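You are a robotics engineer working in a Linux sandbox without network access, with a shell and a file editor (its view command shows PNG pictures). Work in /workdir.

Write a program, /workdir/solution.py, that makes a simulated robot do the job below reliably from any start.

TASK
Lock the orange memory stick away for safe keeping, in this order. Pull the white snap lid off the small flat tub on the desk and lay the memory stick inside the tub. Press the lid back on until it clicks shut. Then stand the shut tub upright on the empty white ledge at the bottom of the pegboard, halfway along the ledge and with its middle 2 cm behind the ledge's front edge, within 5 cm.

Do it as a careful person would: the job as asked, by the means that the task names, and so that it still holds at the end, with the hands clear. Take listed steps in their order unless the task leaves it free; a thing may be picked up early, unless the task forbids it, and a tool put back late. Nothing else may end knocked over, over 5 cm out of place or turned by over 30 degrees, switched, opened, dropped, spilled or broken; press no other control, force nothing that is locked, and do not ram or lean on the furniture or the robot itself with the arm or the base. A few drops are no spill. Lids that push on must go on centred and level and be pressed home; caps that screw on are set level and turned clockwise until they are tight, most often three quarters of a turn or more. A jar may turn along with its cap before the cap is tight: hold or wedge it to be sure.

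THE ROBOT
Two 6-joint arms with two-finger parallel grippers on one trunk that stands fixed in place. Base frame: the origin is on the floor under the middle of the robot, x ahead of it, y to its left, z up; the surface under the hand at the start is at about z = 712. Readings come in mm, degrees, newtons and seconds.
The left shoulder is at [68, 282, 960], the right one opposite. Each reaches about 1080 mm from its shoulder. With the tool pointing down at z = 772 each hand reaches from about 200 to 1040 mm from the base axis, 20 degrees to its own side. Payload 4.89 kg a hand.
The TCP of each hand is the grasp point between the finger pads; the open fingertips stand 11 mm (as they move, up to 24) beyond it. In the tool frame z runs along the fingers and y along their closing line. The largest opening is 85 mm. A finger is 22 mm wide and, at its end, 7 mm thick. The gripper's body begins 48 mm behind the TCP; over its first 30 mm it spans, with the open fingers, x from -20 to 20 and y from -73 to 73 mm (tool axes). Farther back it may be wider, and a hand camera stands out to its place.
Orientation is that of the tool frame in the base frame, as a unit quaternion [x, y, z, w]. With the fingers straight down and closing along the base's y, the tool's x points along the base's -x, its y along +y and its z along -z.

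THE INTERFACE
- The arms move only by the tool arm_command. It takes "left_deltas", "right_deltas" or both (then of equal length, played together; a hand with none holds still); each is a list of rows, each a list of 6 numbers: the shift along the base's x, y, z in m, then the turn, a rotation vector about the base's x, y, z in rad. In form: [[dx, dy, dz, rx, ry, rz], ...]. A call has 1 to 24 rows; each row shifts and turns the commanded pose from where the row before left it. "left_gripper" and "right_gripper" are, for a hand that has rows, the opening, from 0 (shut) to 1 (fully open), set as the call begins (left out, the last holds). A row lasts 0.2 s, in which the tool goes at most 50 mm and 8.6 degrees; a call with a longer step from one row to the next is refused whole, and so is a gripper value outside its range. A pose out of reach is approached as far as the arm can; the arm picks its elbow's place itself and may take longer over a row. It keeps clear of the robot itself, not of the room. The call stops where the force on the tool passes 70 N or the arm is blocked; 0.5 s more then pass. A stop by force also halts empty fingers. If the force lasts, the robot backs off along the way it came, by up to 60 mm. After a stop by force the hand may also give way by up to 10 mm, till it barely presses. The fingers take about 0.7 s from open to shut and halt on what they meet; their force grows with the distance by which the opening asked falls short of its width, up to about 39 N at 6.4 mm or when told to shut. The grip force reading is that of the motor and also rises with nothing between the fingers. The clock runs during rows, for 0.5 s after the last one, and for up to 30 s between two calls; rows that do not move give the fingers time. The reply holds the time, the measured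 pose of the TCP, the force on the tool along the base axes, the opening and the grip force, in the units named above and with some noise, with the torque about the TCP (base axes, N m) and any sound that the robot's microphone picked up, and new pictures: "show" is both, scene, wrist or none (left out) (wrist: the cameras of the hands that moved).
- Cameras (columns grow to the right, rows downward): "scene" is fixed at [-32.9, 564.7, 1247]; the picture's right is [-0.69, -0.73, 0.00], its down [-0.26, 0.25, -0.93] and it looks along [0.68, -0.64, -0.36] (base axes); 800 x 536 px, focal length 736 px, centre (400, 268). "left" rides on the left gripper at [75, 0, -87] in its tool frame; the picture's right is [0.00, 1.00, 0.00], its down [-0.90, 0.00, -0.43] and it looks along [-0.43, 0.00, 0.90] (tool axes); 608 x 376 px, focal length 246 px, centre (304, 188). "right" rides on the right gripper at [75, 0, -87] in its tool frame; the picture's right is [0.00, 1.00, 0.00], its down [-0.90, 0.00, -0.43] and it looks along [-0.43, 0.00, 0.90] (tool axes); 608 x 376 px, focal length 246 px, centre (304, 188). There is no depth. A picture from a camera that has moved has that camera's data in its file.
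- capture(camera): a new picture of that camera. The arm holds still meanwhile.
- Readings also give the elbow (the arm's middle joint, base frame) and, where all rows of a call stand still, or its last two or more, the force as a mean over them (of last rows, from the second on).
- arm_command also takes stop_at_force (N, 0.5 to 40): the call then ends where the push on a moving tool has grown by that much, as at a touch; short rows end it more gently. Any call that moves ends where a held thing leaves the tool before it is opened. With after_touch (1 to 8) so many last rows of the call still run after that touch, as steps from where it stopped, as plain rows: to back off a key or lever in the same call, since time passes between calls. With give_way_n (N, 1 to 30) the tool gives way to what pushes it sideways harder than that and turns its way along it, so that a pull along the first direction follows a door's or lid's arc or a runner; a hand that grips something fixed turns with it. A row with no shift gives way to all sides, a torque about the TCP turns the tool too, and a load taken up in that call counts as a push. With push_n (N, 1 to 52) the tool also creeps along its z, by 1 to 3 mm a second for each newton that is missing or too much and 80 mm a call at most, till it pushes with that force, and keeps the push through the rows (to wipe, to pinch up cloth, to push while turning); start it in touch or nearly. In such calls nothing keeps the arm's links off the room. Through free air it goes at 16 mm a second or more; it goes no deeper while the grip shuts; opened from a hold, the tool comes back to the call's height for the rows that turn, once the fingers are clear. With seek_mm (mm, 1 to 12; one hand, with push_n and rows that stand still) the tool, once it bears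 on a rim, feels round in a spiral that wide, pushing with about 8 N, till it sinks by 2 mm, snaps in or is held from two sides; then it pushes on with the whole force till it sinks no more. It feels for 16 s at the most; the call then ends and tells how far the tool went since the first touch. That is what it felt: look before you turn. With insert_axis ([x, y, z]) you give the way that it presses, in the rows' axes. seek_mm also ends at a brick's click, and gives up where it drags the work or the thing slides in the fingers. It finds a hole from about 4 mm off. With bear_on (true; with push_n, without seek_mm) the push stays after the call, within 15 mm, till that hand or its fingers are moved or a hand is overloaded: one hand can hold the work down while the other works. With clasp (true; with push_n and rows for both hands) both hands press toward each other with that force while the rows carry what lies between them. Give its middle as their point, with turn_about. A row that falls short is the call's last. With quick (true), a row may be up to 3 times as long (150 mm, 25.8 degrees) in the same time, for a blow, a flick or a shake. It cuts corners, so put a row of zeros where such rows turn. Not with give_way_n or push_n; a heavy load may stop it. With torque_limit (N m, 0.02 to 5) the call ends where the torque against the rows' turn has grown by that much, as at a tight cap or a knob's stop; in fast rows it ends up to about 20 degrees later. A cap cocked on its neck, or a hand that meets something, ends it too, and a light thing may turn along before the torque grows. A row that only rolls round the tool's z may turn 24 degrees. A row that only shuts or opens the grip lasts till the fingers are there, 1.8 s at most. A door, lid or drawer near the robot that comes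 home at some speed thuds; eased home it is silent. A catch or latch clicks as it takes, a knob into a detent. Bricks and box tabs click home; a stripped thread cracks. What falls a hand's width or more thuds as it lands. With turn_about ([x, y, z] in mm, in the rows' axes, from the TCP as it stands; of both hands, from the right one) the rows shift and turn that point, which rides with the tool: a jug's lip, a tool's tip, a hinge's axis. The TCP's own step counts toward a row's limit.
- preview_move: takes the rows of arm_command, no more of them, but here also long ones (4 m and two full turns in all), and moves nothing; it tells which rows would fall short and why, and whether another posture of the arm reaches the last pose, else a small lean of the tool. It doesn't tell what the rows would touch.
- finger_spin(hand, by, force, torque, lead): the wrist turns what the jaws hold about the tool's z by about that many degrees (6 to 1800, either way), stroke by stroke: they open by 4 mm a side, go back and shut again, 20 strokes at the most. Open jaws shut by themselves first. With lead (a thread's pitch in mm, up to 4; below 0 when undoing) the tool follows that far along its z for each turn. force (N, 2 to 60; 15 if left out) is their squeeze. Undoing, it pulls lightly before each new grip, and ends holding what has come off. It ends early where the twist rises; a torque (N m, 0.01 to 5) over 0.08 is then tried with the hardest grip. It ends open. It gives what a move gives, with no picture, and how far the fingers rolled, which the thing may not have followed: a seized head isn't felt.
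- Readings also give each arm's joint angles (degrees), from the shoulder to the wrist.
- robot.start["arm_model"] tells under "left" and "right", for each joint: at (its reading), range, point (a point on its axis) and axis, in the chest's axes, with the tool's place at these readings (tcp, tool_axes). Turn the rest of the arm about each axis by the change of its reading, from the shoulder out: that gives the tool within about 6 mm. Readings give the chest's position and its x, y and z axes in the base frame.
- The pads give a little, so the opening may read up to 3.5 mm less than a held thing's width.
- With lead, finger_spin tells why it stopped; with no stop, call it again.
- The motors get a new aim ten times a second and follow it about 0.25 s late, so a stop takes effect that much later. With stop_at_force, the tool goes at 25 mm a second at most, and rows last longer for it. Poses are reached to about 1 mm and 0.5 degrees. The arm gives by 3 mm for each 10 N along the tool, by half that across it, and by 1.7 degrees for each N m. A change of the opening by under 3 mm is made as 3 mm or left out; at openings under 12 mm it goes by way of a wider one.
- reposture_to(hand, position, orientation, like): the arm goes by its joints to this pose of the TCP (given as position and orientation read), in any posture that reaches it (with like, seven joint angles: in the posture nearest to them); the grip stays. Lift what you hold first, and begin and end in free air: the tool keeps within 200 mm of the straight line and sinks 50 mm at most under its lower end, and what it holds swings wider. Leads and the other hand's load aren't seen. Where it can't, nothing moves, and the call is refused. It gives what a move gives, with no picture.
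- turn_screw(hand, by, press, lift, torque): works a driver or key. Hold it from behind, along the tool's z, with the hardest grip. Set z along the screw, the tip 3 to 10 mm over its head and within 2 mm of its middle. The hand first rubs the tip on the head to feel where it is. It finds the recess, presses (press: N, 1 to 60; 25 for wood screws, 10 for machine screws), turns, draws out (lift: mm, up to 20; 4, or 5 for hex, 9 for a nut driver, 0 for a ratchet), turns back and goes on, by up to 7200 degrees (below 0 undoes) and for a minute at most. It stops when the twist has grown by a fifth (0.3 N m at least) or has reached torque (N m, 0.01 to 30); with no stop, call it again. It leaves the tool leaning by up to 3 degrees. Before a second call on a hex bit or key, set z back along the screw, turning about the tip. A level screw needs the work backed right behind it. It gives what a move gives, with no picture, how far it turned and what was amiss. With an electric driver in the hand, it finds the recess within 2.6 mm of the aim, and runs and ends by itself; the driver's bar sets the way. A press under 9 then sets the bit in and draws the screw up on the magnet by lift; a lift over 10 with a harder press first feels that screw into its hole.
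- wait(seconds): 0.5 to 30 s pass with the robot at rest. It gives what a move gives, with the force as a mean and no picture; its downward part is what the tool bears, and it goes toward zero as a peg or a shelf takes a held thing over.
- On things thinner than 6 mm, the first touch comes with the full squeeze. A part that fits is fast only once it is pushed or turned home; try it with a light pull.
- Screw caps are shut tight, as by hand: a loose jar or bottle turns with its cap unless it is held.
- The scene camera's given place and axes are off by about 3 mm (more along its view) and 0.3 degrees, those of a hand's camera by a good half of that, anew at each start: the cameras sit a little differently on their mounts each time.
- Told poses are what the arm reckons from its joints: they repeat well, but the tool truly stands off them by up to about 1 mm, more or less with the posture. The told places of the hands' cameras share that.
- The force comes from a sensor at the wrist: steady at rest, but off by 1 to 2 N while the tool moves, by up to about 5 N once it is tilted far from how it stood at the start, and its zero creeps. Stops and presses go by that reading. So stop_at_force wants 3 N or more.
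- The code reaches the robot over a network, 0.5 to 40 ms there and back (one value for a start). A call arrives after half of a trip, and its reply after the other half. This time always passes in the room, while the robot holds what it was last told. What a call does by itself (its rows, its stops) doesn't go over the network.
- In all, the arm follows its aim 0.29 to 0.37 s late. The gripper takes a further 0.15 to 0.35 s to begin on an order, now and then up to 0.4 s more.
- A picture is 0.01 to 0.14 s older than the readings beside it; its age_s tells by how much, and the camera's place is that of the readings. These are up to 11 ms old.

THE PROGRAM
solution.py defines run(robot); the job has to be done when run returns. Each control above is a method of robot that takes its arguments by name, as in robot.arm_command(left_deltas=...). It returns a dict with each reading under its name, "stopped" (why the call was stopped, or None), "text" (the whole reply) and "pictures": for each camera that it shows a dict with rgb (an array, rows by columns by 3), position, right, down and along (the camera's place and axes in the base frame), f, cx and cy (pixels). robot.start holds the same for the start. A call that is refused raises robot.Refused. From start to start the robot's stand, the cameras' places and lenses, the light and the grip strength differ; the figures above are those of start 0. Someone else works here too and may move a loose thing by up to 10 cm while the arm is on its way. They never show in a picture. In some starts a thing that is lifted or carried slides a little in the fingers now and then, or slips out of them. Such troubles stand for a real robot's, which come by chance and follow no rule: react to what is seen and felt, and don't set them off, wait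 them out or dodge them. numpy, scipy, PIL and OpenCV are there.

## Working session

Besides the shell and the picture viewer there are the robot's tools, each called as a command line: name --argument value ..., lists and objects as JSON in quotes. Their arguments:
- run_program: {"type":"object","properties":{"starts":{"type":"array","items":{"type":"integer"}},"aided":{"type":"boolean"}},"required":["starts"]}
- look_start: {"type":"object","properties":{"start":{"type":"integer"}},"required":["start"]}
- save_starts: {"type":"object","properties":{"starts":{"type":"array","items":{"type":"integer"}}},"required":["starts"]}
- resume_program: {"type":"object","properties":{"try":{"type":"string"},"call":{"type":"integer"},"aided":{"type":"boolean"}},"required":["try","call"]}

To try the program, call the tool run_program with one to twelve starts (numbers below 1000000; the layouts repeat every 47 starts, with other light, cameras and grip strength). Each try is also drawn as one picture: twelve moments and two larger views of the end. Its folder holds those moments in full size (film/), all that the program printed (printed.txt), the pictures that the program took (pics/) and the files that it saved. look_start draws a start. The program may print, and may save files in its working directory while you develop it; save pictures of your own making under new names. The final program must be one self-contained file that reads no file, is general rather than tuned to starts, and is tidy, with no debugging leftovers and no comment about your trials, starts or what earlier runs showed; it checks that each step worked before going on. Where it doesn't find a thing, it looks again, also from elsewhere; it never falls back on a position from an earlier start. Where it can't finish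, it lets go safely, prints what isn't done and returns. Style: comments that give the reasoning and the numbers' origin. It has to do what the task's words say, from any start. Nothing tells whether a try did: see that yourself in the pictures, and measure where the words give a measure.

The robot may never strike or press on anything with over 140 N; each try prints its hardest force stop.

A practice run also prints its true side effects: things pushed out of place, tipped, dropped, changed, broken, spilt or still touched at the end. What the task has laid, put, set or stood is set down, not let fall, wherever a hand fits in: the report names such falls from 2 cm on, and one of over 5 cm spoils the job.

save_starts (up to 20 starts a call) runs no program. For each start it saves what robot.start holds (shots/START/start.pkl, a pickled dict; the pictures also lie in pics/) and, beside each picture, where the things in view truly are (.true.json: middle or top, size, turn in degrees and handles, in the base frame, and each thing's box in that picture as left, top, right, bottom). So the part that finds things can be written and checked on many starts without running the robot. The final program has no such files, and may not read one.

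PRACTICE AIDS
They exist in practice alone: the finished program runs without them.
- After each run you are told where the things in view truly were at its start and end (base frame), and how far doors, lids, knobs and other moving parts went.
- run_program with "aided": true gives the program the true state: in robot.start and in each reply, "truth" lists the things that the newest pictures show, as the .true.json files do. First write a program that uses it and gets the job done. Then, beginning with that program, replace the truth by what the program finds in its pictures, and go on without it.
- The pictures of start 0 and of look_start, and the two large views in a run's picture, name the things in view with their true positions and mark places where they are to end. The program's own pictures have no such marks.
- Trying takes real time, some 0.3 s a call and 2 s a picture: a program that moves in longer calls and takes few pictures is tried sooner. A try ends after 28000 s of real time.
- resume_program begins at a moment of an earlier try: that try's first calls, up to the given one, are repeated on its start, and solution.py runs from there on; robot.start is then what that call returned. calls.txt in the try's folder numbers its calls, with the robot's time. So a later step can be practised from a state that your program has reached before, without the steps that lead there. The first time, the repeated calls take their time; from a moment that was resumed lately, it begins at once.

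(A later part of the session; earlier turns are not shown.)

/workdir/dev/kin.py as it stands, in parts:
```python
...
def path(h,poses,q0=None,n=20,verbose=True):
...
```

View /workdir/runs/023_start5333/film.png

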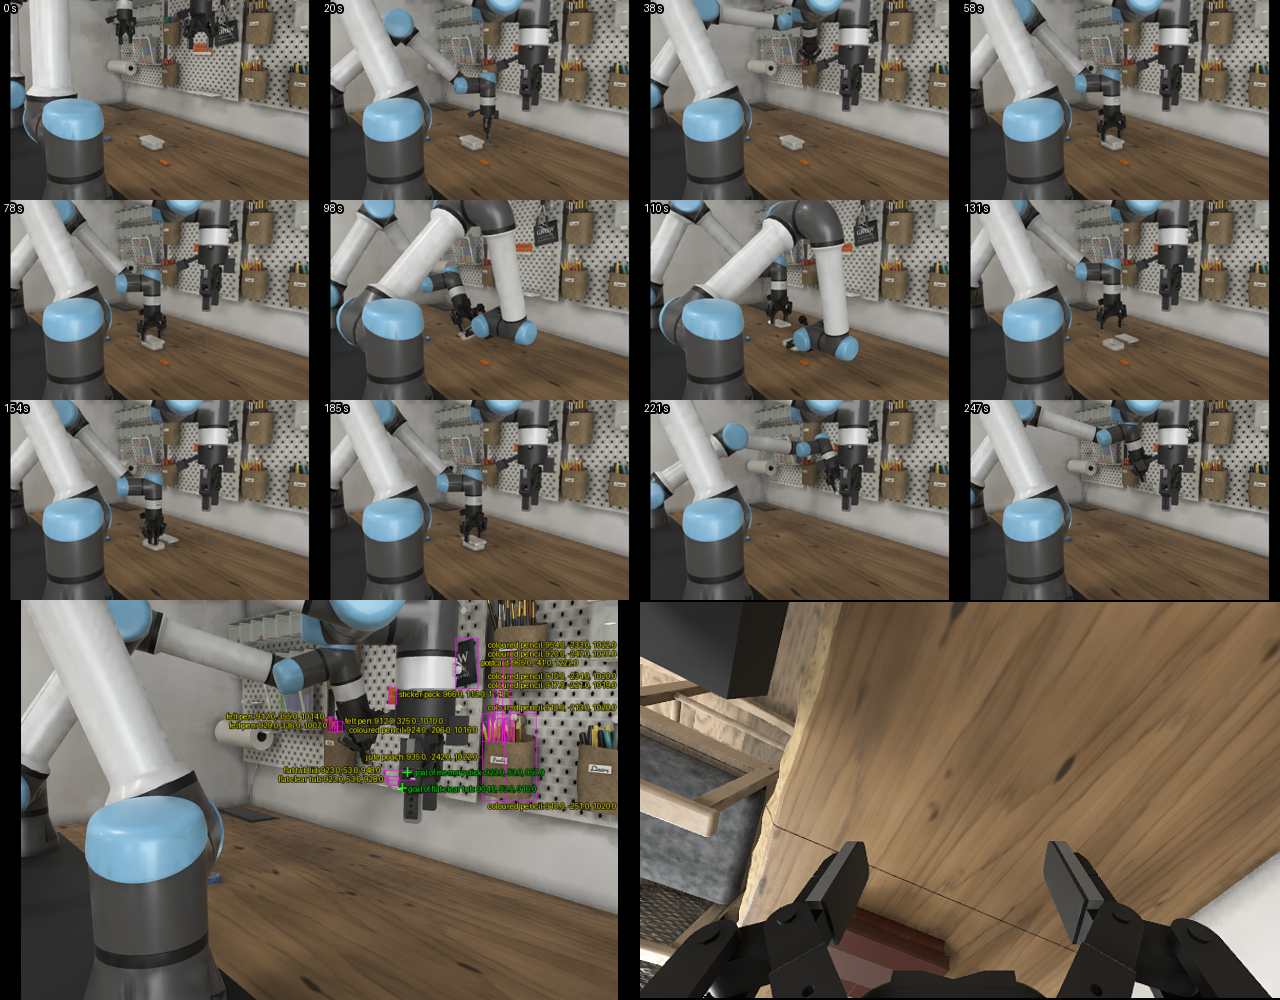

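View /workdir/runs/023_start10903/film.png

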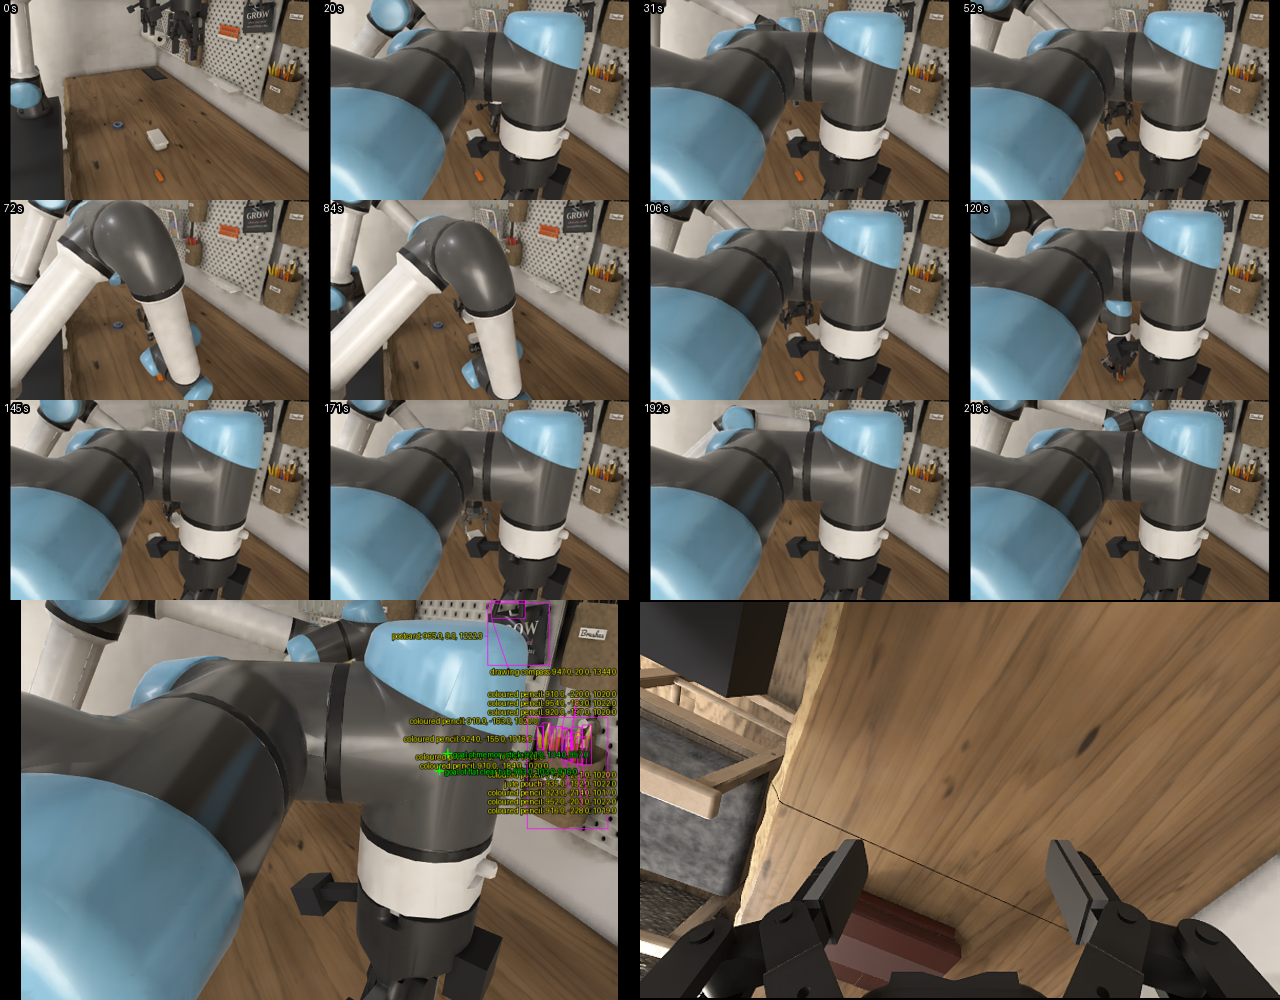

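```bash
cd /workdir && ls runs/023_start4217 runs/023_start4217/pics && cat runs/023_start4217/printed.txt && head -c 1500 runs/023_start4217/calls.txt; echo; sed -n 200,620p solution.py
```

```text
runs/023_start4217:
calls.txt
film
film.png
pics
printed.txt
solution.py

runs/023_start4217/pics:
000_left.json
000_left.png
000_right.json
000_right.png
000_scene.json
000_scene.png
003_left.json
003_left.png
006_left.json
006_left.png
008_left.json
008_left.png
011_left.json
011_left.png
019_left.json
019_left.png
022_left.json
022_left.png
024_left.json
024_left.png
026_left.json
026_left.png
029_left.json
029_left.png
031_left.json
031_left.png
033_left.json
033_left.png
038_left.json
038_left.png
041_left.json
041_left.png
043_left.json
043_left.png
047_left.json
047_left.png
051_left.json
051_left.png
085_left.json
085_left.png
088_left.json
088_left.png
090_left.json
090_left.png
093_left.json
093_left.png
096_left.json
096_left.png
100_left.json
100_left.png
102_left.json
102_left.png
104_left.json
104_left.png
107_left.json
107_left.png
110_left.json
110_left.png
115_left.json
115_left.png
122_left.json
122_left.png
124_left.json
124_left.png
126_left.json
126_left.png
130_left.json
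130_left.png
135_left.json
135_left.png
136_left.json
136_left.png
138_left.json
138_left.png
156_left.json
156_left.png
161_left.json
161_left.png
164_left.json
164_left.png
167_left.json
167_left.png
Setback: the stick is no longer between the fingers.
Done: the stick is in the shut tub, and the tub stands on the ledge.
1 2.9 s arm_command
2 4.9 s arm_command
3 4.9 s capture
4 6.0 s arm_command
5 6.0 s capture
6 9.6 s arm_command
7 9.6 s capture
8 12.9 s arm_command
9 12.9 s capture
10 15.2 s arm_command
11 16.2 s arm_command
12 19.1 s arm_command
13 20.4 s arm_command
14 21.4 s arm_command
15 23.4 s arm_command
16 23.4 s capture
17 24.5 s arm_command
18 24.5 s capture
19 27.8 s arm_command
20 27.8 s capture
21 29.4 s arm_command
22 29.4 s capture
23 32.7 s arm_command
24 32.7 s capture
25 35.8 s arm_command
26 35.8 s capture
27 37.3 s arm_command
28 37.3 s capture
29 38.5 s arm_command
30 39.8 s arm_command
31 42.4 s arm_command
32 42.4 s capture
33 45.7 s arm_command
34 45.7 s capture
35 49.0 s arm_command
36 49.0 s capture
37 50.6 s arm_command
38 53.3 s arm_command
39 53.3 s capture
40 55.3 s arm_command
41 56.6 s arm_command
42 57.6 s arm_command
43 57.6 s capture
44 59.5 s arm_command
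45 62.7 s arm_command
46 63.9 s arm_command
47 67.0 s arm_command
48 69.1 s arm_command
49 70.1 s arm_command
50 71.2 s arm_command
51 72.2 s arm_command
52 73.6 s arm_command
53 75.5 s arm_command
54 77.0 s arm_command
55 78.5 s arm_command
56 80.0 s arm_command
57 81.0 s arm_command
58 82.7 s arm_command
59 84.4 s arm_command
60 85.8 s arm_command
61 88.8 s arm_command
62 89.9 s arm_command
63 91.9 s arm_command
64 92.9 s arm_command
65 96.0 s arm_command
66 97.2 s arm_command
67 98.5 s arm_command
68 99.5 s arm_command
69 100.5 s arm_command
70 100.5 s capture
71 102.2 s arm_command
72 102.2 s capture

        hull = self.hull(np.vstack(thing.parts())).round().astype(np.int32)
        length = abs(np.roll(hull, -1, axis=0) - hull).max(axis=1).sum()
        drawn = cv2.polylines(np.zeros_like(self.hidden), [hull], True, 1)
        visible = max(drawn[~self.cut].sum(), 0.4 * length, 1)
        return (abs(self.outside(pixels, thing)) < 1.5).sum() / visible

    def blobs(self, mask):
        """Each patch's outline, and which of its pixels are true edges."""
        mask = cv2.morphologyEx(mask & (1 - self.hidden), cv2.MORPH_OPEN, square(3))
        outlines = cv2.findContours(mask, cv2.RETR_EXTERNAL, cv2.CHAIN_APPROX_NONE)[0]
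        return [(line[:, 0].astype(float), self.edge[line[:, 0, 1], line[:, 0, 0]])
                for line in outlines if len(line) > 16]

    def pale(self):
        return self.blobs((self.tone > 0.2) & (self.tone < 0.8))    # above that it is blue

    def orange(self):
        return self.blobs(self.tone < -0.35)

    def edges_near(self, thing, reach):
        """The pale edges within so many pixels of the thing's outline."""
        pixels = np.vstack([line[true] for line, true in self.pale()] + [np.zeros((0, 2))])
        return pixels[abs(self.outside(pixels, thing)) < reach]

    def desk_map(self, xs, ys, desk):
        """Tone of the desk at the grid points [x, y]; NaN where it can't be seen."""
        grid = np.stack(np.meshgrid(xs, ys, [desk], indexing='ij'), axis=-1)[:, :, 0]
        pixels = self.project(grid).astype(np.float32)
        return cv2.remap(np.where(self.hidden, np.float32('nan'), self.tone), pixels, None,
                         cv2.INTER_NEAREST, borderValue=float('nan'))


def fit(thing, ways, sightings):
    """Move the thing until its silhouette lies on the edges of each (view, pixels)."""
    if min(len(pixels) for _, pixels in sightings) < 30:
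        return thing._replace(cover=0.0)

    def misses(amounts):
        moved = thing.moved(ways, amounts)
        return np.concatenate([view.outside(pixels[::2], moved) for view, pixels in sightings])

    amounts = np.zeros(len(ways))
    for slack in (5.0, 1.0):    # pixels; first wide to catch the edges, then tight on strays
        amounts = least_squares(misses, amounts, loss='cauchy', f_scale=slack, max_nfev=25,
                                xtol=1e-4, ftol=1e-4).x
    thing = thing.moved(ways, amounts)
    return thing._replace(cover=min(view.cover(pixels, thing) for view, pixels in sightings))


def rectangle(points):
    """Middle, heading, length and width of the smallest rectangle round level points."""
    middle, (a, b), angle = cv2.minAreaRect(points)
    return np.array(middle), angle + (90 if b > a else 0), max(a, b), min(a, b)


def placings(outline):
    """Where a tub or lid may lie in a patch: in its middle, or along one of its long edges."""
    yield rectangle(outline)[:2]
    corners = cv2.approxPolyDP(outline, 4.0, True)[:, 0].astype(float)
    sides = sorted(zip(corners, np.roll(corners, -1, axis=0)), key=lambda s: -math.dist(*s))
    for a, b in sides[:4]:
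        along = (b - a) / math.dist(a, b)
        inward = np.array([-along[1], along[0]]) * np.sign(cv2.contourArea(outline, True))
        heading = math.degrees(math.atan2(along[1], along[0]))
        yield (a + b) / 2 + inward * LID_SIZE[1] / 2, heading
        if math.dist(a, b) < LID_SIZE[1] + 8:
            yield (a + b) / 2 + inward * LID_SIZE[0] / 2, heading + 90


def explain(view, pixels, outline, desk):
    """The lid or open tub that best accounts for these edges.

    The two are nearly of a size, but the tub's corners are round.  The lid's height is left
    free, as it tells whether the lid lies on the desk or on the tub.
    """
    best = Thing(None, None, None, 0.0)
    for middle, heading in placings(outline):
        for kind, height, ways in (('tub', 12, ON_DESK), ('lid', 20, LEVEL)):
            guess = Thing(kind, np.r_[middle, desk + height], turn('z', heading), 0.0)
            thing = fit(guess, ways, [(view, pixels)])
            if thing.cover > best.cover and -10 < thing.centre[2] - desk < 50:
                best = thing
        if best.cover > 0.85:
            return best
    if best.cover < 0.3:
        return best
    # A lid that leans on the tub slopes by 20 to 25 degrees and has one edge on the desk.
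    guesses = [Thing('lid', np.r_[best.centre[:2], desk + 22], best.rot @ turn(axis, slope), 0.0)
               for axis in 'xy' for slope in (22, -22)]
    leaning = [fit(guess, LEVEL, [(view, pixels)]) for guess in guesses]
    return max([best] + [lid for lid in leaning if abs(lid.parts()[0][:, 2].min() - desk) < 8],
               key=lambda thing: thing.cover)


def things_in(view, desk):
    """Every stick, lid and open tub on the desk that the view shows."""
    things = []
    for line, _ in view.orange():
        middle, heading, length, width = rectangle(view.ground(line, desk + 6))
        if 30 < length < 60 and 6 < width < 30:     # the orange body is 41 x 18 x 9
            things.append(Thing('stick', np.r_[middle, desk + STICK_THICKNESS / 2],
                                turn('z', heading), 1.0))
    for line, true in view.pale():
        outline, pixels = view.ground(line, desk + 20), line[true]
        if not 3000 < cv2.contourArea(outline) < 22000:     # from half a tub to tub and lid
            continue
        for _ in range(2):      # tub and lid make one patch where they touch
            thing = explain(view, pixels, outline, desk)
            if thing.cover < 0.45:
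                break
            things.append(thing)
            pixels = pixels[view.outside(pixels, thing) > 3]
    return things


def lies_in(stick, tub):
    """Whether both ends of the stick's body are within the tub's rim."""
    ends = stick.centre + np.outer([20, -20], stick.rot[:, 0])
    return bool((abs((ends - tub.centre) @ tub.rot)[:, :2] < np.array(TUB_SIZE[:2]) / 2).all())


def ledge_corners(view):
    """Rays to the ledge's right and left front corners, seen from above against the desk.

    The wall and all on it make one pale patch, from which the ledge stands out as a step:
    two short edges that run toward the robot, with a straight front between them.
    """
    line, true = max(view.pale(), key=lambda blob: len(blob[0]), default=(None, None))
    if line is None:
        return None
    level = view.place[2] - view.focal      # on this level a millimetre is about a pixel
    plan = view.ground(line, level)
    bends, plan = cv2.approxPolyDP(plan, 3.0, True)[:, 0], plan[true]
    found = {1: [], -1: []}                 # by the way in which the front leaves the corner
    for before, bend, after in zip(np.roll(bends, 1, axis=0), bends, np.roll(bends, -1, axis=0)):
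        side, front = sorted((before - bend, after - bend), key=lambda leg: abs(leg[1]))
        if side[0] > max(12, 3 * abs(side[1])) and abs(front[1]) > max(35, 5 * abs(front[0])):
            way = int(np.sign(front[1]))
            # Blur rounds the corner, so it is taken from the means of its two edges.
            back, across = ((plan - bend) * [1, way]).T
            on_front = (abs(back) < 4) & (across > 5) & (across < 35)
            on_side = (abs(across) < 4) & (back > 4) & (back < side[0] - 4)
            if on_front.sum() > 10 and on_side.sum() > 3:
                found[way].append([plan[on_front, 0].mean(), plan[on_side, 1].mean(), level])
    # Things that hang in front of the wall cut corners into it too, but those lie farther back.
    pairs = [(right, left) for right in found[1] for left in found[-1]
             if 80 < left[1] - right[1] < 300 and abs(left[0] - right[0]) < 6]
    return np.array(min(pairs)) - view.place if pairs else None


def triangulate(places, rays):
    """The point nearest to rays from these places, and how far it is from them."""
    across = [np.eye(3) - np.outer(ray, ray) / (ray @ ray) for ray in rays]
    point = np.linalg.solve(sum(across), sum(a @ place for a, place in zip(across, places)))
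    return point, max(np.linalg.norm(a @ (point - place)) for a, place in zip(across, places))


# ------------------------------------------------------------------------------------ moving

class Link:
    """The robot's latest readings, and the state of the lid as told by its clicks."""

    def __init__(self, robot):
        self.robot, self.readings, self.lid_on = robot, robot.start, True

    def command(self, **arguments):
        try:
            self.readings = self.robot.arm_command(**arguments)
        except self.robot.Refused as refusal:
            raise Trouble(f'a move was refused ({refusal})') from refusal
        self.listen(self.readings)
        return self.readings['stopped']

    def picture(self, camera):
        reply = self.robot.capture(camera=camera)
        self.listen(reply)
        return reply['pictures'][camera]

    def listen(self, reply):
        heard = str(reply.get('heard') or '')
        if 'snap' in heard or 'pop' in heard:
            self.lid_on = heard.rfind('snap') > heard.rfind('pop')


class Hand:
    def __init__(self, link, name):
        self.link, self.name, self.squeezing = link, name, False

    def reading(self, what):
        return np.array(self.link.readings[f'{self.name}_{what}'], float)

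    @property
    def pos(self):
        return self.reading('position')

    @property
    def rot(self):
        return Rotation.from_quat(self.reading('orientation')).as_matrix()

    @property
    def force(self):
        return self.reading('wrist_force')

    @property
    def width(self):
        return float(self.reading('width'))

    @property
    def holding(self):
        return self.squeezing and self.width > 4

    def send(self, rows, opening=None, touch=None, **arguments):
        """Play the rows; true if they ended early at a push of `touch` newtons."""
        deltas = f'{self.name}_deltas'
        if touch is not None:
            arguments['stop_at_force'] = touch
        if opening is not None:
            arguments[f'{self.name}_gripper'] = opening / FULL_OPENING
            self.squeezing = False
        for first in range(0, len(rows), 24):
            arguments[deltas] = [list(map(float, row)) for row in rows[first:first + 24]]
            stopped = self.link.command(**arguments)
            if stopped and touch and 'as much as was asked' in stopped:
                return True
            if stopped:
                # Fingers that have lost their load need a second to shut and so to show it.
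                self.link.command(**{deltas: [STILL] * 5})
                raise Trouble(f'{self.name} hand {stopped.split(";")[0]}')
        return False

    def go(self, pos=None, rot=None, step=40.0, opening=None, touch=None):
        """Move in a straight line, `step` mm a row; true if a touch ended the move."""
        start = self.rot
        pos = self.pos if pos is None else np.asarray(pos, float)
        rot = start if rot is None else rot
        # The heading changes without passing 0, where the wrist's roll has its ends.
        headings = [math.degrees(math.atan2(r[0, 1], -r[1, 1])) % 360 for r in (start, rot)]
        roll = headings[1] - headings[0]
        rest = Rotation.from_matrix(turn('z', -roll) @ rot @ start.T).as_rotvec()
        count = math.ceil(max(1, np.linalg.norm(pos - self.pos) / step,
                              (abs(roll) + math.degrees(np.linalg.norm(rest))) / 8.0))
        share = np.linspace(0, 1, count + 1)[:, None]
        turned = Rotation.from_euler('z', share * roll, True) * Rotation.from_rotvec(share * rest)
        rows = [np.r_[(pos - self.pos) / 1000 / count, spin]
                for spin in (turned[1:] * turned[:-1].inv()).as_rotvec()]
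        # A last still row lets the arm, which lags by a third of a second, come to rest.
        return self.send(rows + [STILL], opening, touch)

    def nudge(self, shift):
        self.send([np.r_[np.asarray(shift) / 1000, 0, 0, 0], STILL])

    def squeeze(self):
        self.send([STILL], opening=0)
        self.squeezing = True

    def release(self, opening):
        self.send([STILL], opening=min(opening, FULL_OPENING))


# ----------------------------------------------------------------------------------- the job

class Job:
    # The tub is opened in the air, its far end down by this angle.  The holding hand then
    # takes its near end lengthwise, 32 degrees above the level, where its body clears the desk.
    SLOPE = turn('x', -32)
    HOLD = aim(90, 58)
    HOLD_AT = np.array([0.0, -28.0, 9.0])       # from the tub's underside: 5 mm under the lid
    # With the TCP this far above the lid's middle, the fingertips end 2 mm short of the lid's
    # lower edge, and so leave the tub's walls and the desk untouched.
    LID_GRIP = fingertips(LID_SIZE[1]) - LID_SIZE[2] / 2 + 2
    LID_SPOT = np.array([115.0, 40.0, 0.0])     # from the tub: room for open fingers between
    MIDDLE = (570, 70)                          # of the area in which both hands work at ease
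    PARK = np.array([400.0, -480.0, 1000.0])    # the right hand, out of the left one's way

    def __init__(self, robot):
        self.link = Link(robot)
        self.hand, self.holder = Hand(self.link, 'left'), Hand(self.link, 'right')
        self.desk = DESK_ABOUT
        self.optics = np.r_[np.zeros(6), 0.7]       # as View.correct takes them
        self.wall = self.ledge = None
        self.in_sight = []      # the things in the latest picture
        self.seen = {}          # each kind of thing as it was last seen
        self.load = None        # the left hand's load, in the tool frame
        self.gripped = None     # the same as it lay when the jaws shut
        self.rest = None        # the TCP pose at which that load stands on the desk
        self.blocked = None     # the thing at which the last grip was blocked
        self.calibrated = self.lid_aside = self.filled = self.at_ledge = self.done = False

    def run(self):
        setbacks = []
        while not self.done and len(setbacks) < SETBACKS:
            try:
                self.clear_hands()
                self.next_step()()
            except Trouble as trouble:
                print(f'Setback: {trouble}.')
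                self.lid_aside = False      # it may have fallen, so it is looked at again
                setbacks.append(str(trouble))
                if setbacks[-REPEATS:] == REPEATS * [str(trouble)]:
                    break
        for _ in range(3):
            try:
                self.clear_hands()
                break
            except Trouble as trouble:
                print(f'While letting go: {trouble}.')
        print(self.report())

    def next_step(self):
        if not self.calibrated:
            return self.calibrate
        if self.ledge is None:
            return self.find_ledge
        if self.at_ledge:
            return self.seat_tub
        if self.link.lid_on:
            return self.shelve_tub if self.filled else self.open_tub
        if not self.lid_aside:
            return self.lay_lid_aside
        return self.close_tub if self.filled else self.put_stick_in

    def report(self):
        if self.done:
            return 'Done: the stick is in the shut tub, and the tub stands on the ledge.'
        steps = ['pulling the lid off', 'laying the stick in the tub', 'pressing the lid on',
                 'standing the tub on the ledge']
        finished = 2 + self.link.lid_on if self.filled else 1 - self.link.lid_on
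        return 'Not done: ' + ', '.join(steps[finished:]) + '.'

    # ---- looking

    def on_desk(self, point, height=0.0):
        return np.array([point[0], point[1], self.desk + height])

    def carried(self):
        """Where the left hand's load is now."""
        return self.load._replace(centre=self.hand.pos + self.hand.rot @ self.load.centre,
                                  rot=self.hand.rot @ self.load.rot)

    def view(self, mask_load=True):
        load = self.carried() if mask_load and self.hand.holding else None
        return View(self.link.picture('left'), self.hand, self.optics, load)

    def look(self):
        """What lies in a new picture, on the part of the desk where the hand can work."""
        self.in_sight = [thing for thing in things_in(self.view(), self.desk)
                         if 320 < thing.centre[0] < self.wall - 150 and abs(thing.centre[1]) < 450]
        return self.in_sight

    def spot(self, kind, near):
        """The thing of this kind that is nearest to a place in a new picture, or None."""
        return min((thing for thing in self.look() if thing.kind == kind), default=None,
                   key=lambda thing: np.linalg.norm(thing.centre[:2] - near[:2]))

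    def overview(self, x, y, height=390.0):
        """From 390 mm the camera sees the desk from 17 cm behind the TCP to the wall."""
        self.hand.go(self.on_desk((x, y), height), aim(180), opening=FULL_OPENING)

    def leads(self, kind):
        """Places worth a close look: where it was last seen, then what overviews turn up."""
        if kind in self.seen:
            yield self.seen[kind]
        if self.hand.holding:
            return
        for x, y, height in ((480, 50, 390), (480, -130, 300), (480, 250, 300), (650, 50, 280),
                             (380, 50, 280), (650, -150, 250), (650, 300, 280)):
            self.overview(x, y, height)
            # From afar a tub may pass for a lid, so the other kind is tried as well.
            alike = ('stick',) if kind == 'stick' else ('lid', 'tub')
            things = [thing for thing in self.look() if thing.kind in alike]
            yield from sorted(things, key=lambda thing: (thing.kind != kind, -thing.cover))[:2]

    def find(self, kind, behind=0.0):
        """Measure a thing from close above it, or from `behind` mm short of that."""
        for thing in self.leads(kind):
            for _ in range(4):
                aimed_at, rot = thing, aim(heading_of(thing.rot))
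                self.hand.go(self.on_desk(thing.centre, HOVER) - behind * rot[:, 0], rot,
                             step=25 if self.hand.holding else 40,
                             opening=None if self.hand.holding else FULL_OPENING)
                thing = self.spot(kind, aimed_at.centre)
                if thing is None:
                    break
                # Seen from where it was meant to be seen, no finger hides any of it.
                if (np.linalg.norm(thing.centre[:2] - aimed_at.centre[:2]) < 12
                        and abs(thing.rot[:, 0] @ aimed_at.rot[:, 1]) < 0.2):
                    self.seen[kind] = thing
                    return thing
        raise Trouble(f'the {kind} was not found')

    def check_load(self):
        """Measure anew how the lid or the shut tub lies between the fingers."""
        if not self.hand.holding:
            raise Trouble(f'the {self.load.kind} slipped out of the fingers')
        view, expected = self.view(mask_load=False), self.carried()
        expected = expected._replace(kind='shut tub' if self.link.lid_on else 'lid')
        load = fit(expected, IN_JAWS, [(view, view.edges_near(expected, 25))])
        if load.cover < 0.6:
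            raise Trouble(f'the {load.kind} has shifted in the fingers')
        self.load = load._replace(centre=(load.centre - self.hand.pos) @ self.hand.rot,
                                  rot=self.hand.rot.T @ load.rot)
        slid = np.linalg.norm(self.load.centre - self.gripped.centre)
        pitched = angle_between(self.load.rot, self.gripped.rot)
        if slid > 8 or pitched > 6:     # less than that is allowed for when it is set down
            raise Trouble(f'the {load.kind} slid {slid:.0f} mm and turned {pitched:.0f} degrees')

    def free_place(self, near, x_span, y_span, ignoring=None):
        """The place nearest to `near` with bare desk over these spans about it."""
        self.overview(near[0] - 60, near[1], 330)
        view = self.view()
        xs, ys = np.arange(300, self.wall, 5.0), np.arange(-400, 500, 5.0)
        tone = view.desk_map(xs, ys, self.desk)
        cost = np.where(np.isnan(tone), 0.1, abs(tone) > 0.25)    # unseen desk is second best
        grid = np.stack(np.meshgrid(xs, ys, [self.desk], indexing='ij'), axis=-1).reshape(-1, 3)
        if ignoring:
            cost[(view.outside(view.project(grid), ignoring) < 6).reshape(cost.shape)] = 0

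        def price(place):
            x, y = xs - place[0], ys - place[1]
            taken = cost[(x > x_span[0]) & (x < x_span[1])][:, (y > y_span[0]) & (y < y_span[1])]
            return 10 * taken.sum() + math.dist(place, near[:2])
```

```bash
cd /workdir && sed -n 620,1022p solution.py
```

```text
            return 10 * taken.sum() + math.dist(place, near[:2])

        # Both hands work at ease from 45 to 70 cm ahead, a little left of the middle.
        return self.on_desk(min(((x, y) for x in range(450, 701, 10)
                                 for y in range(-50, 201, 10)), key=price))

    def feel(self, place, rot, lowest):
        """Lower the shut fingertips from a place; gives the height they touch at, or None."""
        tips = fingertips(0) * rot[:, 2]
        self.hand.go(place - tips, rot, opening=0)
        touched = self.hand.go(np.r_[place[:2], lowest] - tips, touch=3)
        height = (self.hand.pos + tips)[2]
        self.hand.go(place - tips)
        return height if touched else None

    # ---- getting one's bearings

    def calibrate(self):
        """Find the wall, the desk's height and how the camera sits on its mount.

        The camera may be 4 mm from its told place, while the lid must go on within 2 mm.  Seen
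        with several wrist rolls and from several distances, the shut tub shows that offset.
        """
        self.desk = DESK_ABOUT
        xs = np.arange(700, 1200, 5.0)
        self.overview(480, 50)
        tone = self.view().desk_map(xs, np.arange(-150, 250, 5.0), self.desk)
        white = (tone > 0.25).sum(axis=1) > 2 * (tone < 0.25).sum(axis=1)
        if not white.any():
            raise Trouble('the wall was not found')
        self.wall = xs[np.argmax(white)]

        lid = self.find('lid')
        bare = self.free_place(lid.centre + self.LID_SPOT, (-30, 30), (-30, 30))
        self.hand.go(bare + up(HOVER), aim(135), opening=0)
        # The touch begins above the tub's height, in case the tub is moved there meanwhile.
        height = self.feel(bare + up(SHUT_HEIGHT + 10), aim(135), self.desk - 20)
        if height is None or height > self.desk + 20:
            raise Trouble('the desk was not felt')
        self.desk = height
        self.hand.go(bare + up(HOVER))

        lid = self.find('lid')
        tub = Thing('shut tub', self.on_desk(lid.centre, LID_ON_TUB), lid.rot, 0.0)
        heading = heading_of(lid.rot)
        across = heading + (90 if heading < 150 else -90)
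        sightings = []
        for direction, behind, height in ((heading, 0, HOVER), (across, 50, HOVER),
                                          (across, -20, 230), (heading, 45, 120)):
            rot = aim(direction)
            self.hand.go(self.on_desk(tub.centre, height) - behind * rot[:, 0], rot)
            view = self.view()
            sightings.append((view, view.edges_near(tub, 20)))
        if min(len(pixels) for _, pixels in sightings) < 100:
            raise Trouble('the tub was moved while it was measured')

        def misses(unknowns):
            """The unknowns are the optics' seven figures and the tub's pose."""
            moved = tub.moved(ON_DESK, unknowns[7:])
            for view, _ in sightings:
                view.correct(unknowns[:7])
            # The mount's turn is known to be small (0.2 degrees) and is held near that.
            return np.concatenate([view.outside(pixels[::2], moved) for view, pixels in sightings]
                                  + 4 * [unknowns[3:6] / 0.3])

        solution = np.zeros(10)
        for slack in (5.0, 1.0):
            solution = least_squares(misses, solution, loss='cauchy', f_scale=slack).x
        misses(solution)
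        tub = tub.moved(ON_DESK, solution[7:])
        if (min(view.cover(pixels, tub) for view, pixels in sightings) < 0.7
                or np.linalg.norm(solution[:3]) > 12):
            raise Trouble('the views of the tub do not agree')
        self.optics, self.calibrated = solution[:7], True

    def find_ledge(self):
        """Look down along the wall until two views give the ledge's front corners."""
        rot = aim(45, CAMERA_LEAN)
        sightings = []
        # The camera leads and stays 17 cm off the wall; things on the board stand out by 10.
        for y in (220, 120, 20, 170, 70, 320, 420):
            self.hand.go(np.array([self.wall - 170, y, self.desk + 480]) - rot @ CAMERA, rot,
                         opening=0)
            view = self.view()
            corners = ledge_corners(view)
            if corners is not None:
                sightings.append((view.place, *corners))
            if len(sightings) < 2 or corners is None:
                continue
            places, *rays = zip(*sightings)
            (right, miss_a), (left, miss_b) = (triangulate(places, corner) for corner in rays)
            if (max(miss_a, miss_b) < 3 and abs(left[2] - right[2]) < 10
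                    and left[1] - right[1] > LID_SIZE[0] and left[2] > self.desk + 60):
                self.ledge = (left + right) / 2
                return
            sightings.pop(0)
        raise Trouble('the ledge was not found')

    # ---- picking up and putting down

    def slide_clear(self, thing, away_from):
        """Make room for the fingers: drag a thing 5 cm away from a place, then start afresh.

        The shut fingertips are pressed on its top, where they grip better than the desk does.
        """
        hand, rot = self.hand, aim(heading_of(thing.rot))
        way = self.on_desk(thing.centre) - self.on_desk(away_from)
        way /= max(np.linalg.norm(way), 1e-6)
        start = self.on_desk(thing.centre + 4 * way, fingertips(0))
        hand.go(self.on_desk(start, HOVER), rot)
        hand.go(start + up(55), opening=0)
        if hand.go(start + up(5), touch=3):
            hand.send([np.r_[way * 0.003, 0, 0, 0]] * 16, push_n=6)
            self.seen[thing.kind] = thing._replace(centre=thing.centre + 48 * way)
        hand.go(hand.pos + up(50))
        raise Trouble(f'the {thing.kind} had to be slid clear')

    def pick(self, thing, rot, above, opening, widths):
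        """Grip a thing with the TCP `above` its middle; its width must lie within `widths`."""
        hand, target = self.hand, thing.centre + up(above)
        # A finger is 22 mm wide and, at the height of the tub's rim, 14 mm thick.
        fingers = (target + ring(28, opening + 32, 1, 0) @ rot.T)[:, :2].astype(np.float32)
        for other in self.in_sight:
            top = np.vstack(other.parts())[:, 2].max()
            if (other.kind != thing.kind and top > target[2] - fingertips(widths[0])
                    and cv2.intersectConvexConvex(cv2.convexHull(fingers), other.footprint())[0]):
                self.slide_clear(thing, other.centre)
        hand.go(target - 45 * rot[:, 2], rot, opening=opening)
        if hand.go(target, touch=5):
            hand.go(target - 45 * rot[:, 2])
            if self.blocked == thing.kind:      # twice running: it wasn't just being moved
                self.blocked = None
                self.slide_clear(thing, thing.centre + thing.rot[:, 0] * np.sign(
                    (thing.centre - self.on_desk(self.MIDDLE)) @ thing.rot[:, 0] + 1e-6))
            self.blocked = thing.kind
            raise Trouble(f'the fingers met something beside the {thing.kind}')
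        self.blocked = None
        again = self.spot(thing.kind, thing.centre)
        if again is None or np.linalg.norm(again.centre[:2] - thing.centre[:2]) > 5:
            raise Trouble(f'the {thing.kind} is no longer between the fingers')
        # The jaws will centre it and square it up.
        centre = (np.r_[again.centre[:2], thing.centre[2]] - hand.pos) @ hand.rot * [1, 0, 1]
        level = turn('z', math.degrees(math.atan2(hand.rot[0, 1], -hand.rot[1, 1])))
        self.load = self.gripped = Thing(thing.kind, centre, hand.rot.T @ level, 1.0)
        self.rest = hand.pos, hand.rot
        hand.squeeze()
        if not widths[0] < hand.width < widths[1]:
            raise Trouble(f'the jaws shut to {hand.width:.0f} mm on the {thing.kind}')

    def pick_lid(self, lid, rot, above):
        # The open jaws have 8 mm to spare on either side; shut, the pads give by up to 3.5 mm.
        self.pick(lid, rot, above, LID_SIZE[1] + 16, (LID_SIZE[1] - 4, LID_SIZE[1] + 3))

    def lid_at(self, height):
        """Find the lid, which is expected to lie with its middle at this height."""
        lid = self.find('lid')
        if abs(lid.centre[2] - self.desk - height) > 7:     # one view gives the height to 3 mm
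            if lid.centre[2] - self.desk < LID_ON_DESK + 7:
                self.link.lid_on = False
            raise Trouble(f'the lid lies {lid.centre[2] - self.desk:.0f} mm above the desk')
        return lid._replace(centre=self.on_desk(lid.centre, height))

    def put_down(self):
        """Set the left hand's load down at its resting place, by feel."""
        hand, (pos, rot) = self.hand, self.rest
        if np.linalg.norm(hand.pos[:2] - pos[:2]) > 5:
            height = max(hand.pos[2], pos[2] + 70)
            hand.go(np.r_[hand.pos[:2], height], step=20)
            hand.go(np.r_[pos[:2], height], rot, step=25)
        if hand.pos[2] > pos[2] + 55:
            hand.go(pos + up(55), rot, step=25)
        hand.go(pos - up(1), rot, touch=3)
        if hand.pos[2] > pos[2] + 8:    # it hangs askew: ease it flat rather than let it fall
            hand.go(pos, touch=15)
        hand.release(hand.width + 14)
        hand.go(hand.pos + up(HOVER / 2))

    def set_tub_down(self):
        """The right hand stands the tub on its far edge and lowers the near end about that."""
        holder = self.holder
        reach = np.array([0, TUB_SIZE[0] / 2, 0]) - self.HOLD_AT
        edge = self.on_desk(holder.pos + self.SLOPE @ reach)
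        holder.go(edge - self.SLOPE @ reach, touch=4)
        # The tub turns between the pads at 10 to 15 N.  At 8 degrees the fingers are about to
        # reach the desk, and the near end has 1 cm left to sink.
        for slope in (20, 12, 8):
            if holder.go(edge - turn('x', -slope) @ reach, self.HOLD, touch=25):
                break

    def clear_hands(self):
        """Put down whatever is held, and bring both hands into free air."""
        hand, holder = self.hand, self.holder
        if self.calibrated and hand.pos[0] > self.wall - 200 and hand.pos[2] > self.desk + 150:
            hand.go(hand.pos + up(10), touch=8)     # off the ledge, then away from the board
            hand.go([self.wall - 230, *hand.pos[1:]], step=25)
        # While both hands hold the shut tub, the right one just lets go.
        if holder.holding and not (hand.holding and self.link.lid_on):
            if not hand.holding:
                hand.go(opening=FULL_OPENING)
            if hand.pos[1] < holder.pos[1] + 110:
                hand.go(hand.pos + 25 * self.SLOPE[:, 2], step=10)
                hand.go(self.on_desk(holder.pos + [0, 125, 0], 100), aim(90), step=20)
            self.set_tub_down()
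        if np.linalg.norm(holder.pos - self.PARK) > 10:
            if holder.pos[2] < self.desk + 200:
                if holder.holding:
                    holder.release(76)
                holder.go(holder.pos - 60 * holder.rot[:, 2] + up(10), step=20)
                holder.go(holder.pos + [0, -60, 100])
            holder.go(self.PARK, aim(120), opening=FULL_OPENING)
        if hand.holding:
            self.at_ledge = False
            self.put_down()
        if hand.pos[2] < self.desk + HOVER - 5:
            hand.go(self.on_desk(hand.pos, HOVER))

    # ---- the steps

    def open_tub(self):
        """Lift the tub by its lid, hand its body to the right hand, and pull the lid off."""
        hand, holder, slope = self.hand, self.holder, self.SLOPE
        along, normal = slope[:, 1], slope[:, 2]
        lid = self.lid_at(LID_ON_TUB)
        # The place must have room for the lid behind the tub, and for the right hand beside it.
        bench = self.free_place(lid.centre, (-50, 170), (-120, 115), lid._replace(kind='shut tub'))
        lid = self.lid_at(LID_ON_TUB)
        self.pick_lid(lid, aim(heading_of(lid.rot)), self.LID_GRIP)
        self.seen['tub'] = Thing('tub', bench, turn('z', 90), 0.0)
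        hand.go(hand.pos + up(25), step=15)
        hand.go(bench + up(LID_ON_TUB + self.LID_GRIP + 30), aim(90), step=20)
        self.check_load()
        # 45 mm up, the tub's low end stays 17 mm above the desk.
        hand.go(bench + up(45) + (LID_ON_TUB + self.LID_GRIP) * normal, slope @ aim(90), step=15)
        hold = self.carried().centre - LID_ON_TUB * normal + slope @ self.HOLD_AT
        holder.go(hold - 100 * along + up(30), self.HOLD)
        holder.go(hold - 57 * along)    # the fingertips are still 2 cm short of the tub
        if holder.go(hold, touch=6):
            raise Trouble('the right hand met something on its way to the tub')
        holder.squeeze()
        if not TUB_SIZE[1] - 4 < holder.width < TUB_SIZE[1] + 1:   # the lid is 2 mm wider
            raise Trouble(f'the right hand shut to {holder.width:.0f} mm, not on the tub')

        resting = hand.force
        for _ in range(20):     # the two arms give 1 mm for about 1.5 N
            hand.nudge(2 * normal)
            if not self.link.lid_on or (resting - hand.force) @ normal > STIFFEST_FIT:
                break
        if self.link.lid_on:
            hand.go(hand.pos - ((resting - hand.force) @ normal / 1.5) * normal)
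            raise Trouble('the lid did not come off')
        spot = bench + self.LID_SPOT
        self.rest = spot + up(LID_ON_DESK + self.LID_GRIP), aim(90)
        self.seen['lid'] = Thing('lid', spot, turn('z', 90), 0.0)

    def lay_lid_aside(self):
        """Make sure that the loose lid lies flat on the desk and apart from the tub."""
        lid = self.find('lid')
        height = lid.centre[2] - self.desk
        if height > LID_ON_TUB - 6 and lid.tilt < 5 and lid.cover > 0.6:
            spot = self.free_place(lid.centre + self.LID_SPOT, (-60, 60), (-70, 70))
            lid = self.lid_at(LID_ON_TUB)
            self.pick_lid(lid, aim(heading_of(lid.rot)), self.LID_GRIP)
            self.rest = spot + up(LID_ON_DESK + self.LID_GRIP), aim(90)
            self.seen['lid'] = Thing('lid', spot, turn('z', 90), 0.0)
            raise Trouble('the lid had to be lifted off the tub')
        if height > LID_ON_DESK + 5 or lid.cover < 0.8:
            tub = next((thing for thing in self.in_sight if thing.kind == 'tub'),
                       self.seen.get('tub', lid))
            self.slide_clear(lid, tub.centre)
        self.lid_aside = True

    def stick_is_in(self):
        """Look into the tub from close above it."""
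        tub = self.find('tub')
        return any(thing.kind == 'stick' and lies_in(thing, tub) for thing in self.in_sight)

    def put_stick_in(self):
        """Pick up the stick and lay it lengthwise on the tub's floor."""
        hand = self.hand
        self.filled = self.stick_is_in()
        if self.filled:
            return
        stick = self.find('stick')
        # The fingertips end 2 mm above the desk, and have 10 mm to spare beside the 18 mm body.
        above = fingertips(18) + 2 - STICK_THICKNESS / 2
        self.pick(stick, aim(heading_of(stick.rot)), above, 38, (6, 21))
        hand.go(self.on_desk(hand.pos, HOVER), step=20)
        tub = self.find('tub', behind=45)   # from right above, the shut fingers would hide it
        if not hand.holding:
            raise Trouble('the stick slipped out of the fingers')
        rot = aim(heading_of(tub.rot))
        floor = self.on_desk(tub.centre, TUB_FLOOR + STICK_THICKNESS / 2 + above)
        hand.go(floor + up(35), rot, step=20)
        if not hand.go(floor - up(3), touch=3) or hand.pos[2] > floor[2] + 9:
            raise Trouble("the stick did not come to rest on the tub's floor")
        # The tub's walls leave the backs of the fingers only 3 or 4 mm on either side.
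        hand.release(hand.width + 4)
        hand.go(floor + up(40), step=10)
        self.filled = self.stick_is_in()
        if not self.filled:
            raise Trouble('the stick is not in the tub')

    def close_tub(self):
        """Pick up the lid, line it up with the tub and press it home."""
        hand = self.hand
        self.filled = self.stick_is_in()
        if not self.filled:
            raise Trouble('the stick is not in the tub')
        lid = self.lid_at(LID_ON_DESK)
        self.pick_lid(lid, aim(heading_of(lid.rot)), self.LID_GRIP)
        hand.go(self.on_desk(hand.pos, CARRY), step=20)
        tub = self.seen['tub']
        # The lid takes within about 2 mm of the middle; later tries feel round that.
        for offset in ((0, 0), (1.5, 0), (-1.5, 0), (0, 1.5), (0, -1.5)):
            # The held lid hides part of the tub, so each end is seen from a place of its own.
            rot = aim(heading_of(tub.rot))
            sightings = []
            for behind in (120, 40):
                hand.go(self.on_desk(tub.centre, CARRY) - behind * rot[:, 0], rot, step=25)
                if not sightings:
                    self.check_load()
                view = self.view()
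                sightings.append((view, view.edges_near(tub, 20)))
            tub = fit(tub, ON_DESK, sightings)
            if tub.cover < 0.6:
                raise Trouble('the tub is no longer where it was seen')
            rot = aim(heading_of(tub.rot, heading_of(rot) - 90))
            home = self.on_desk(tub.centre, LID_ON_TUB) + rot @ ([*offset, 0] - self.load.centre)
            if self.press(home, rot):
                hand.release(76)
                self.seen['lid'] = tub._replace(kind='lid')
                return
            hand.go(home + up(40), step=15)
        raise Trouble('the lid did not click shut')

    def press(self, home, rot):
        """Press the held lid down to where it is home; true once it has clicked."""
        hand = self.hand
        hand.go(home + up(20), rot, step=20)
        hand.go(home + up(9))
        resting = hand.force
        # The arm bends sideways under load, so each step of 2 mm also steers it back.
        for _ in range(22):
            push = hand.force - resting
            if self.link.lid_on or push[2] > STIFFEST_FIT or hand.pos[2] < home[2] - 9:
                break
            hand.nudge(np.r_[(0.8 * (home - hand.pos) + 0.1 * push)[:2], -2.0])
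        hand.nudge(up((hand.force - resting)[2] / 2 + 0.5))     # 2 N a mm: the load is off
        return self.link.lid_on

    def shelve_tub(self):
        """Carry the shut tub to the ledge and set it on the ledge's front."""
        hand, ledge = self.hand, self.ledge     # the ledge's point is the middle of its front
        lid = self.lid_at(LID_ON_TUB)
        # A grip from aslant keeps the wrist from under the things that hang above the ledge.
        # The pads' lowest corners end 3 mm above the tub's underside.
        self.pick_lid(lid, aim(heading_of(lid.rot, 115), CAMERA_LEAN), -7)
        hand.go(hand.pos + up(45), step=15)
        self.check_load()

        # The open hand reaches 66 mm to either side and the ledge is only 75 deep, so the tub
        # can go in no farther than 12 mm, with the wrist leaning away from the board.
        lean = turn('y', -7)
        rot = lean @ aim(270, CAMERA_LEAN)
        hand.go(self.on_desk(ledge - [150, 0, 0], CARRY), rot, step=25)
        hand.go(ledge + [-150, 0, 65], step=25)
        self.check_load()
        goal = ledge + [12, 0, 0] + lean @ up(LID_ON_TUB) - rot @ self.load.centre
        hand.go(goal + [-85, 0, 38], step=20)
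        self.at_ledge = True    # should it slip from here on, the ledge is the first place to try
        if hand.go(goal + up(38), touch=5):
            raise Trouble('the tub met something on its way over the ledge')
        # It lands on the lip at the ledge's front, 7 mm high, with its near side 4 mm down.
        touched = hand.go(goal - up(6), touch=3)
        if not touched or hand.pos[2] > goal[2] + 20:
            hand.go(hand.pos + up(15))
            raise Trouble('the tub did not meet the ledge where it should')
        hand.release(70)
        hand.go(hand.pos - 50 * rot[:, 2], touch=6)

    def seat_tub(self):
        """Slide the tub back off the ledge's lip, and feel that it stands flat."""
        hand, ledge = self.hand, self.ledge
        # Shut fingers, 7 mm thick each, push at half the tub's height until its side is just
        # behind the lip.  That is as near to the front as the 60 mm wide tub stands upright.
        rot = turn('y', -20) @ aim(270)
        tips = fingertips(0) * rot[:, 2]
        hand.go(ledge + [-50, 0, 75] - tips, rot, opening=0)
        hand.go(ledge + [-50, 0, 19] - tips)
        hand.go(ledge + [-7, 0, 19] - tips, touch=5)
        hand.go(ledge + [-30, 0, 19] - tips)
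        hand.go(ledge + [-30, 0, 60] - tips)
        tops = [self.feel(ledge + [x, 0, 60], rot, ledge[2] + 25) for x in (14, 34)]
        if tops == [None, None]:
            self.at_ledge = False
            raise Trouble('the tub is not on the ledge')
        if None in tops or abs(tops[0] - tops[1]) > 2:      # on the lip it slopes by 3 in 20
            raise Trouble('the tub does not stand flat on the ledge')
        self.done = True


def run(robot):
    Job(robot).run()
```

```bash
cd /workdir && cat > /tmp/sheet.py <<'E'
import sys,glob,os
from PIL import Image, ImageDraw
out=sys.argv[1]; ims=[]
for spec in sys.argv[2:]:
    d,a,b=spec.split(':')
    fs=sorted(glob.glob(f'runs/023_start{d}/pics/*_left.png'))
    for f in fs[int(a):(int(b) if b else None)]:
        im=Image.open(f).convert('RGB').resize((380,235))
        ImageDraw.Draw(im).text((4,4),d+' '+os.path.basename(f),fill=(255,255,0))
        ims.append(im)
C=4;R=(len(ims)+C-1)//C
s=Image.new('RGB',(380*C,235*R))
for i,im in enumerate(ims): s.paste(im,(380*(i%C),235*(i//C)))
s.save(out)
E
python3 /tmp/sheet.py /tmp/a.png 5333:-12: 10903:-12:
python3 /tmp/sheet.py /tmp/b.png 4217:17:29 8677:17:29
python3 /tmp/sheet.py /tmp/c.png 5333:10:26
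for s in 4217 8677 13127 14243 15359 5333; do echo $s; ls runs/023_start$s/pics/*_left.png | xargs -n1 basename | cut -c1-3 | tr '\n' ' '; echo; done
```

```text
4217
000 003 006 008 011 019 022 024 026 029 031 033 038 041 043 047 051 085 088 090 093 096 100 102 104 107 110 115 122 124 126 130 135 136 138 156 161 164 167 
8677
000 003 006 008 011 019 022 024 026 029 031 033 036 041 043 046 049 054 088 090 092 095 098 102 104 106 108 112 117 124 126 128 132 136 137 140 156 161 164 168 
13127
000 004 006 008 011 019 022 024 027 029 032 034 039 041 044 047 052 085 088 090 093 096 100 102 104 106 110 114 122 124 126 129 134 135 137 155 160 163 167 
14243
000 003 006 008 011 019 022 024 026 029 031 033 038 041 043 047 051 084 086 089 091 095 098 100 103 105 108 113 120 122 125 128 133 134 136 152 157 160 164 
15359
000 003 006 008 011 019 022 024 027 029 032 034 039 041 044 047 052 086 088 090 093 096 100 102 104 107 110 115 122 124 126 130 135 136 138 156 161 164 167 
5333
000 003 006 008 011 019 022 024 027 029 032 034 036 041 044 046 050 057 060 062 066 070 105 108 110 113 116 121 128 130 132 136 140 141 143 162 167 170 174 
```

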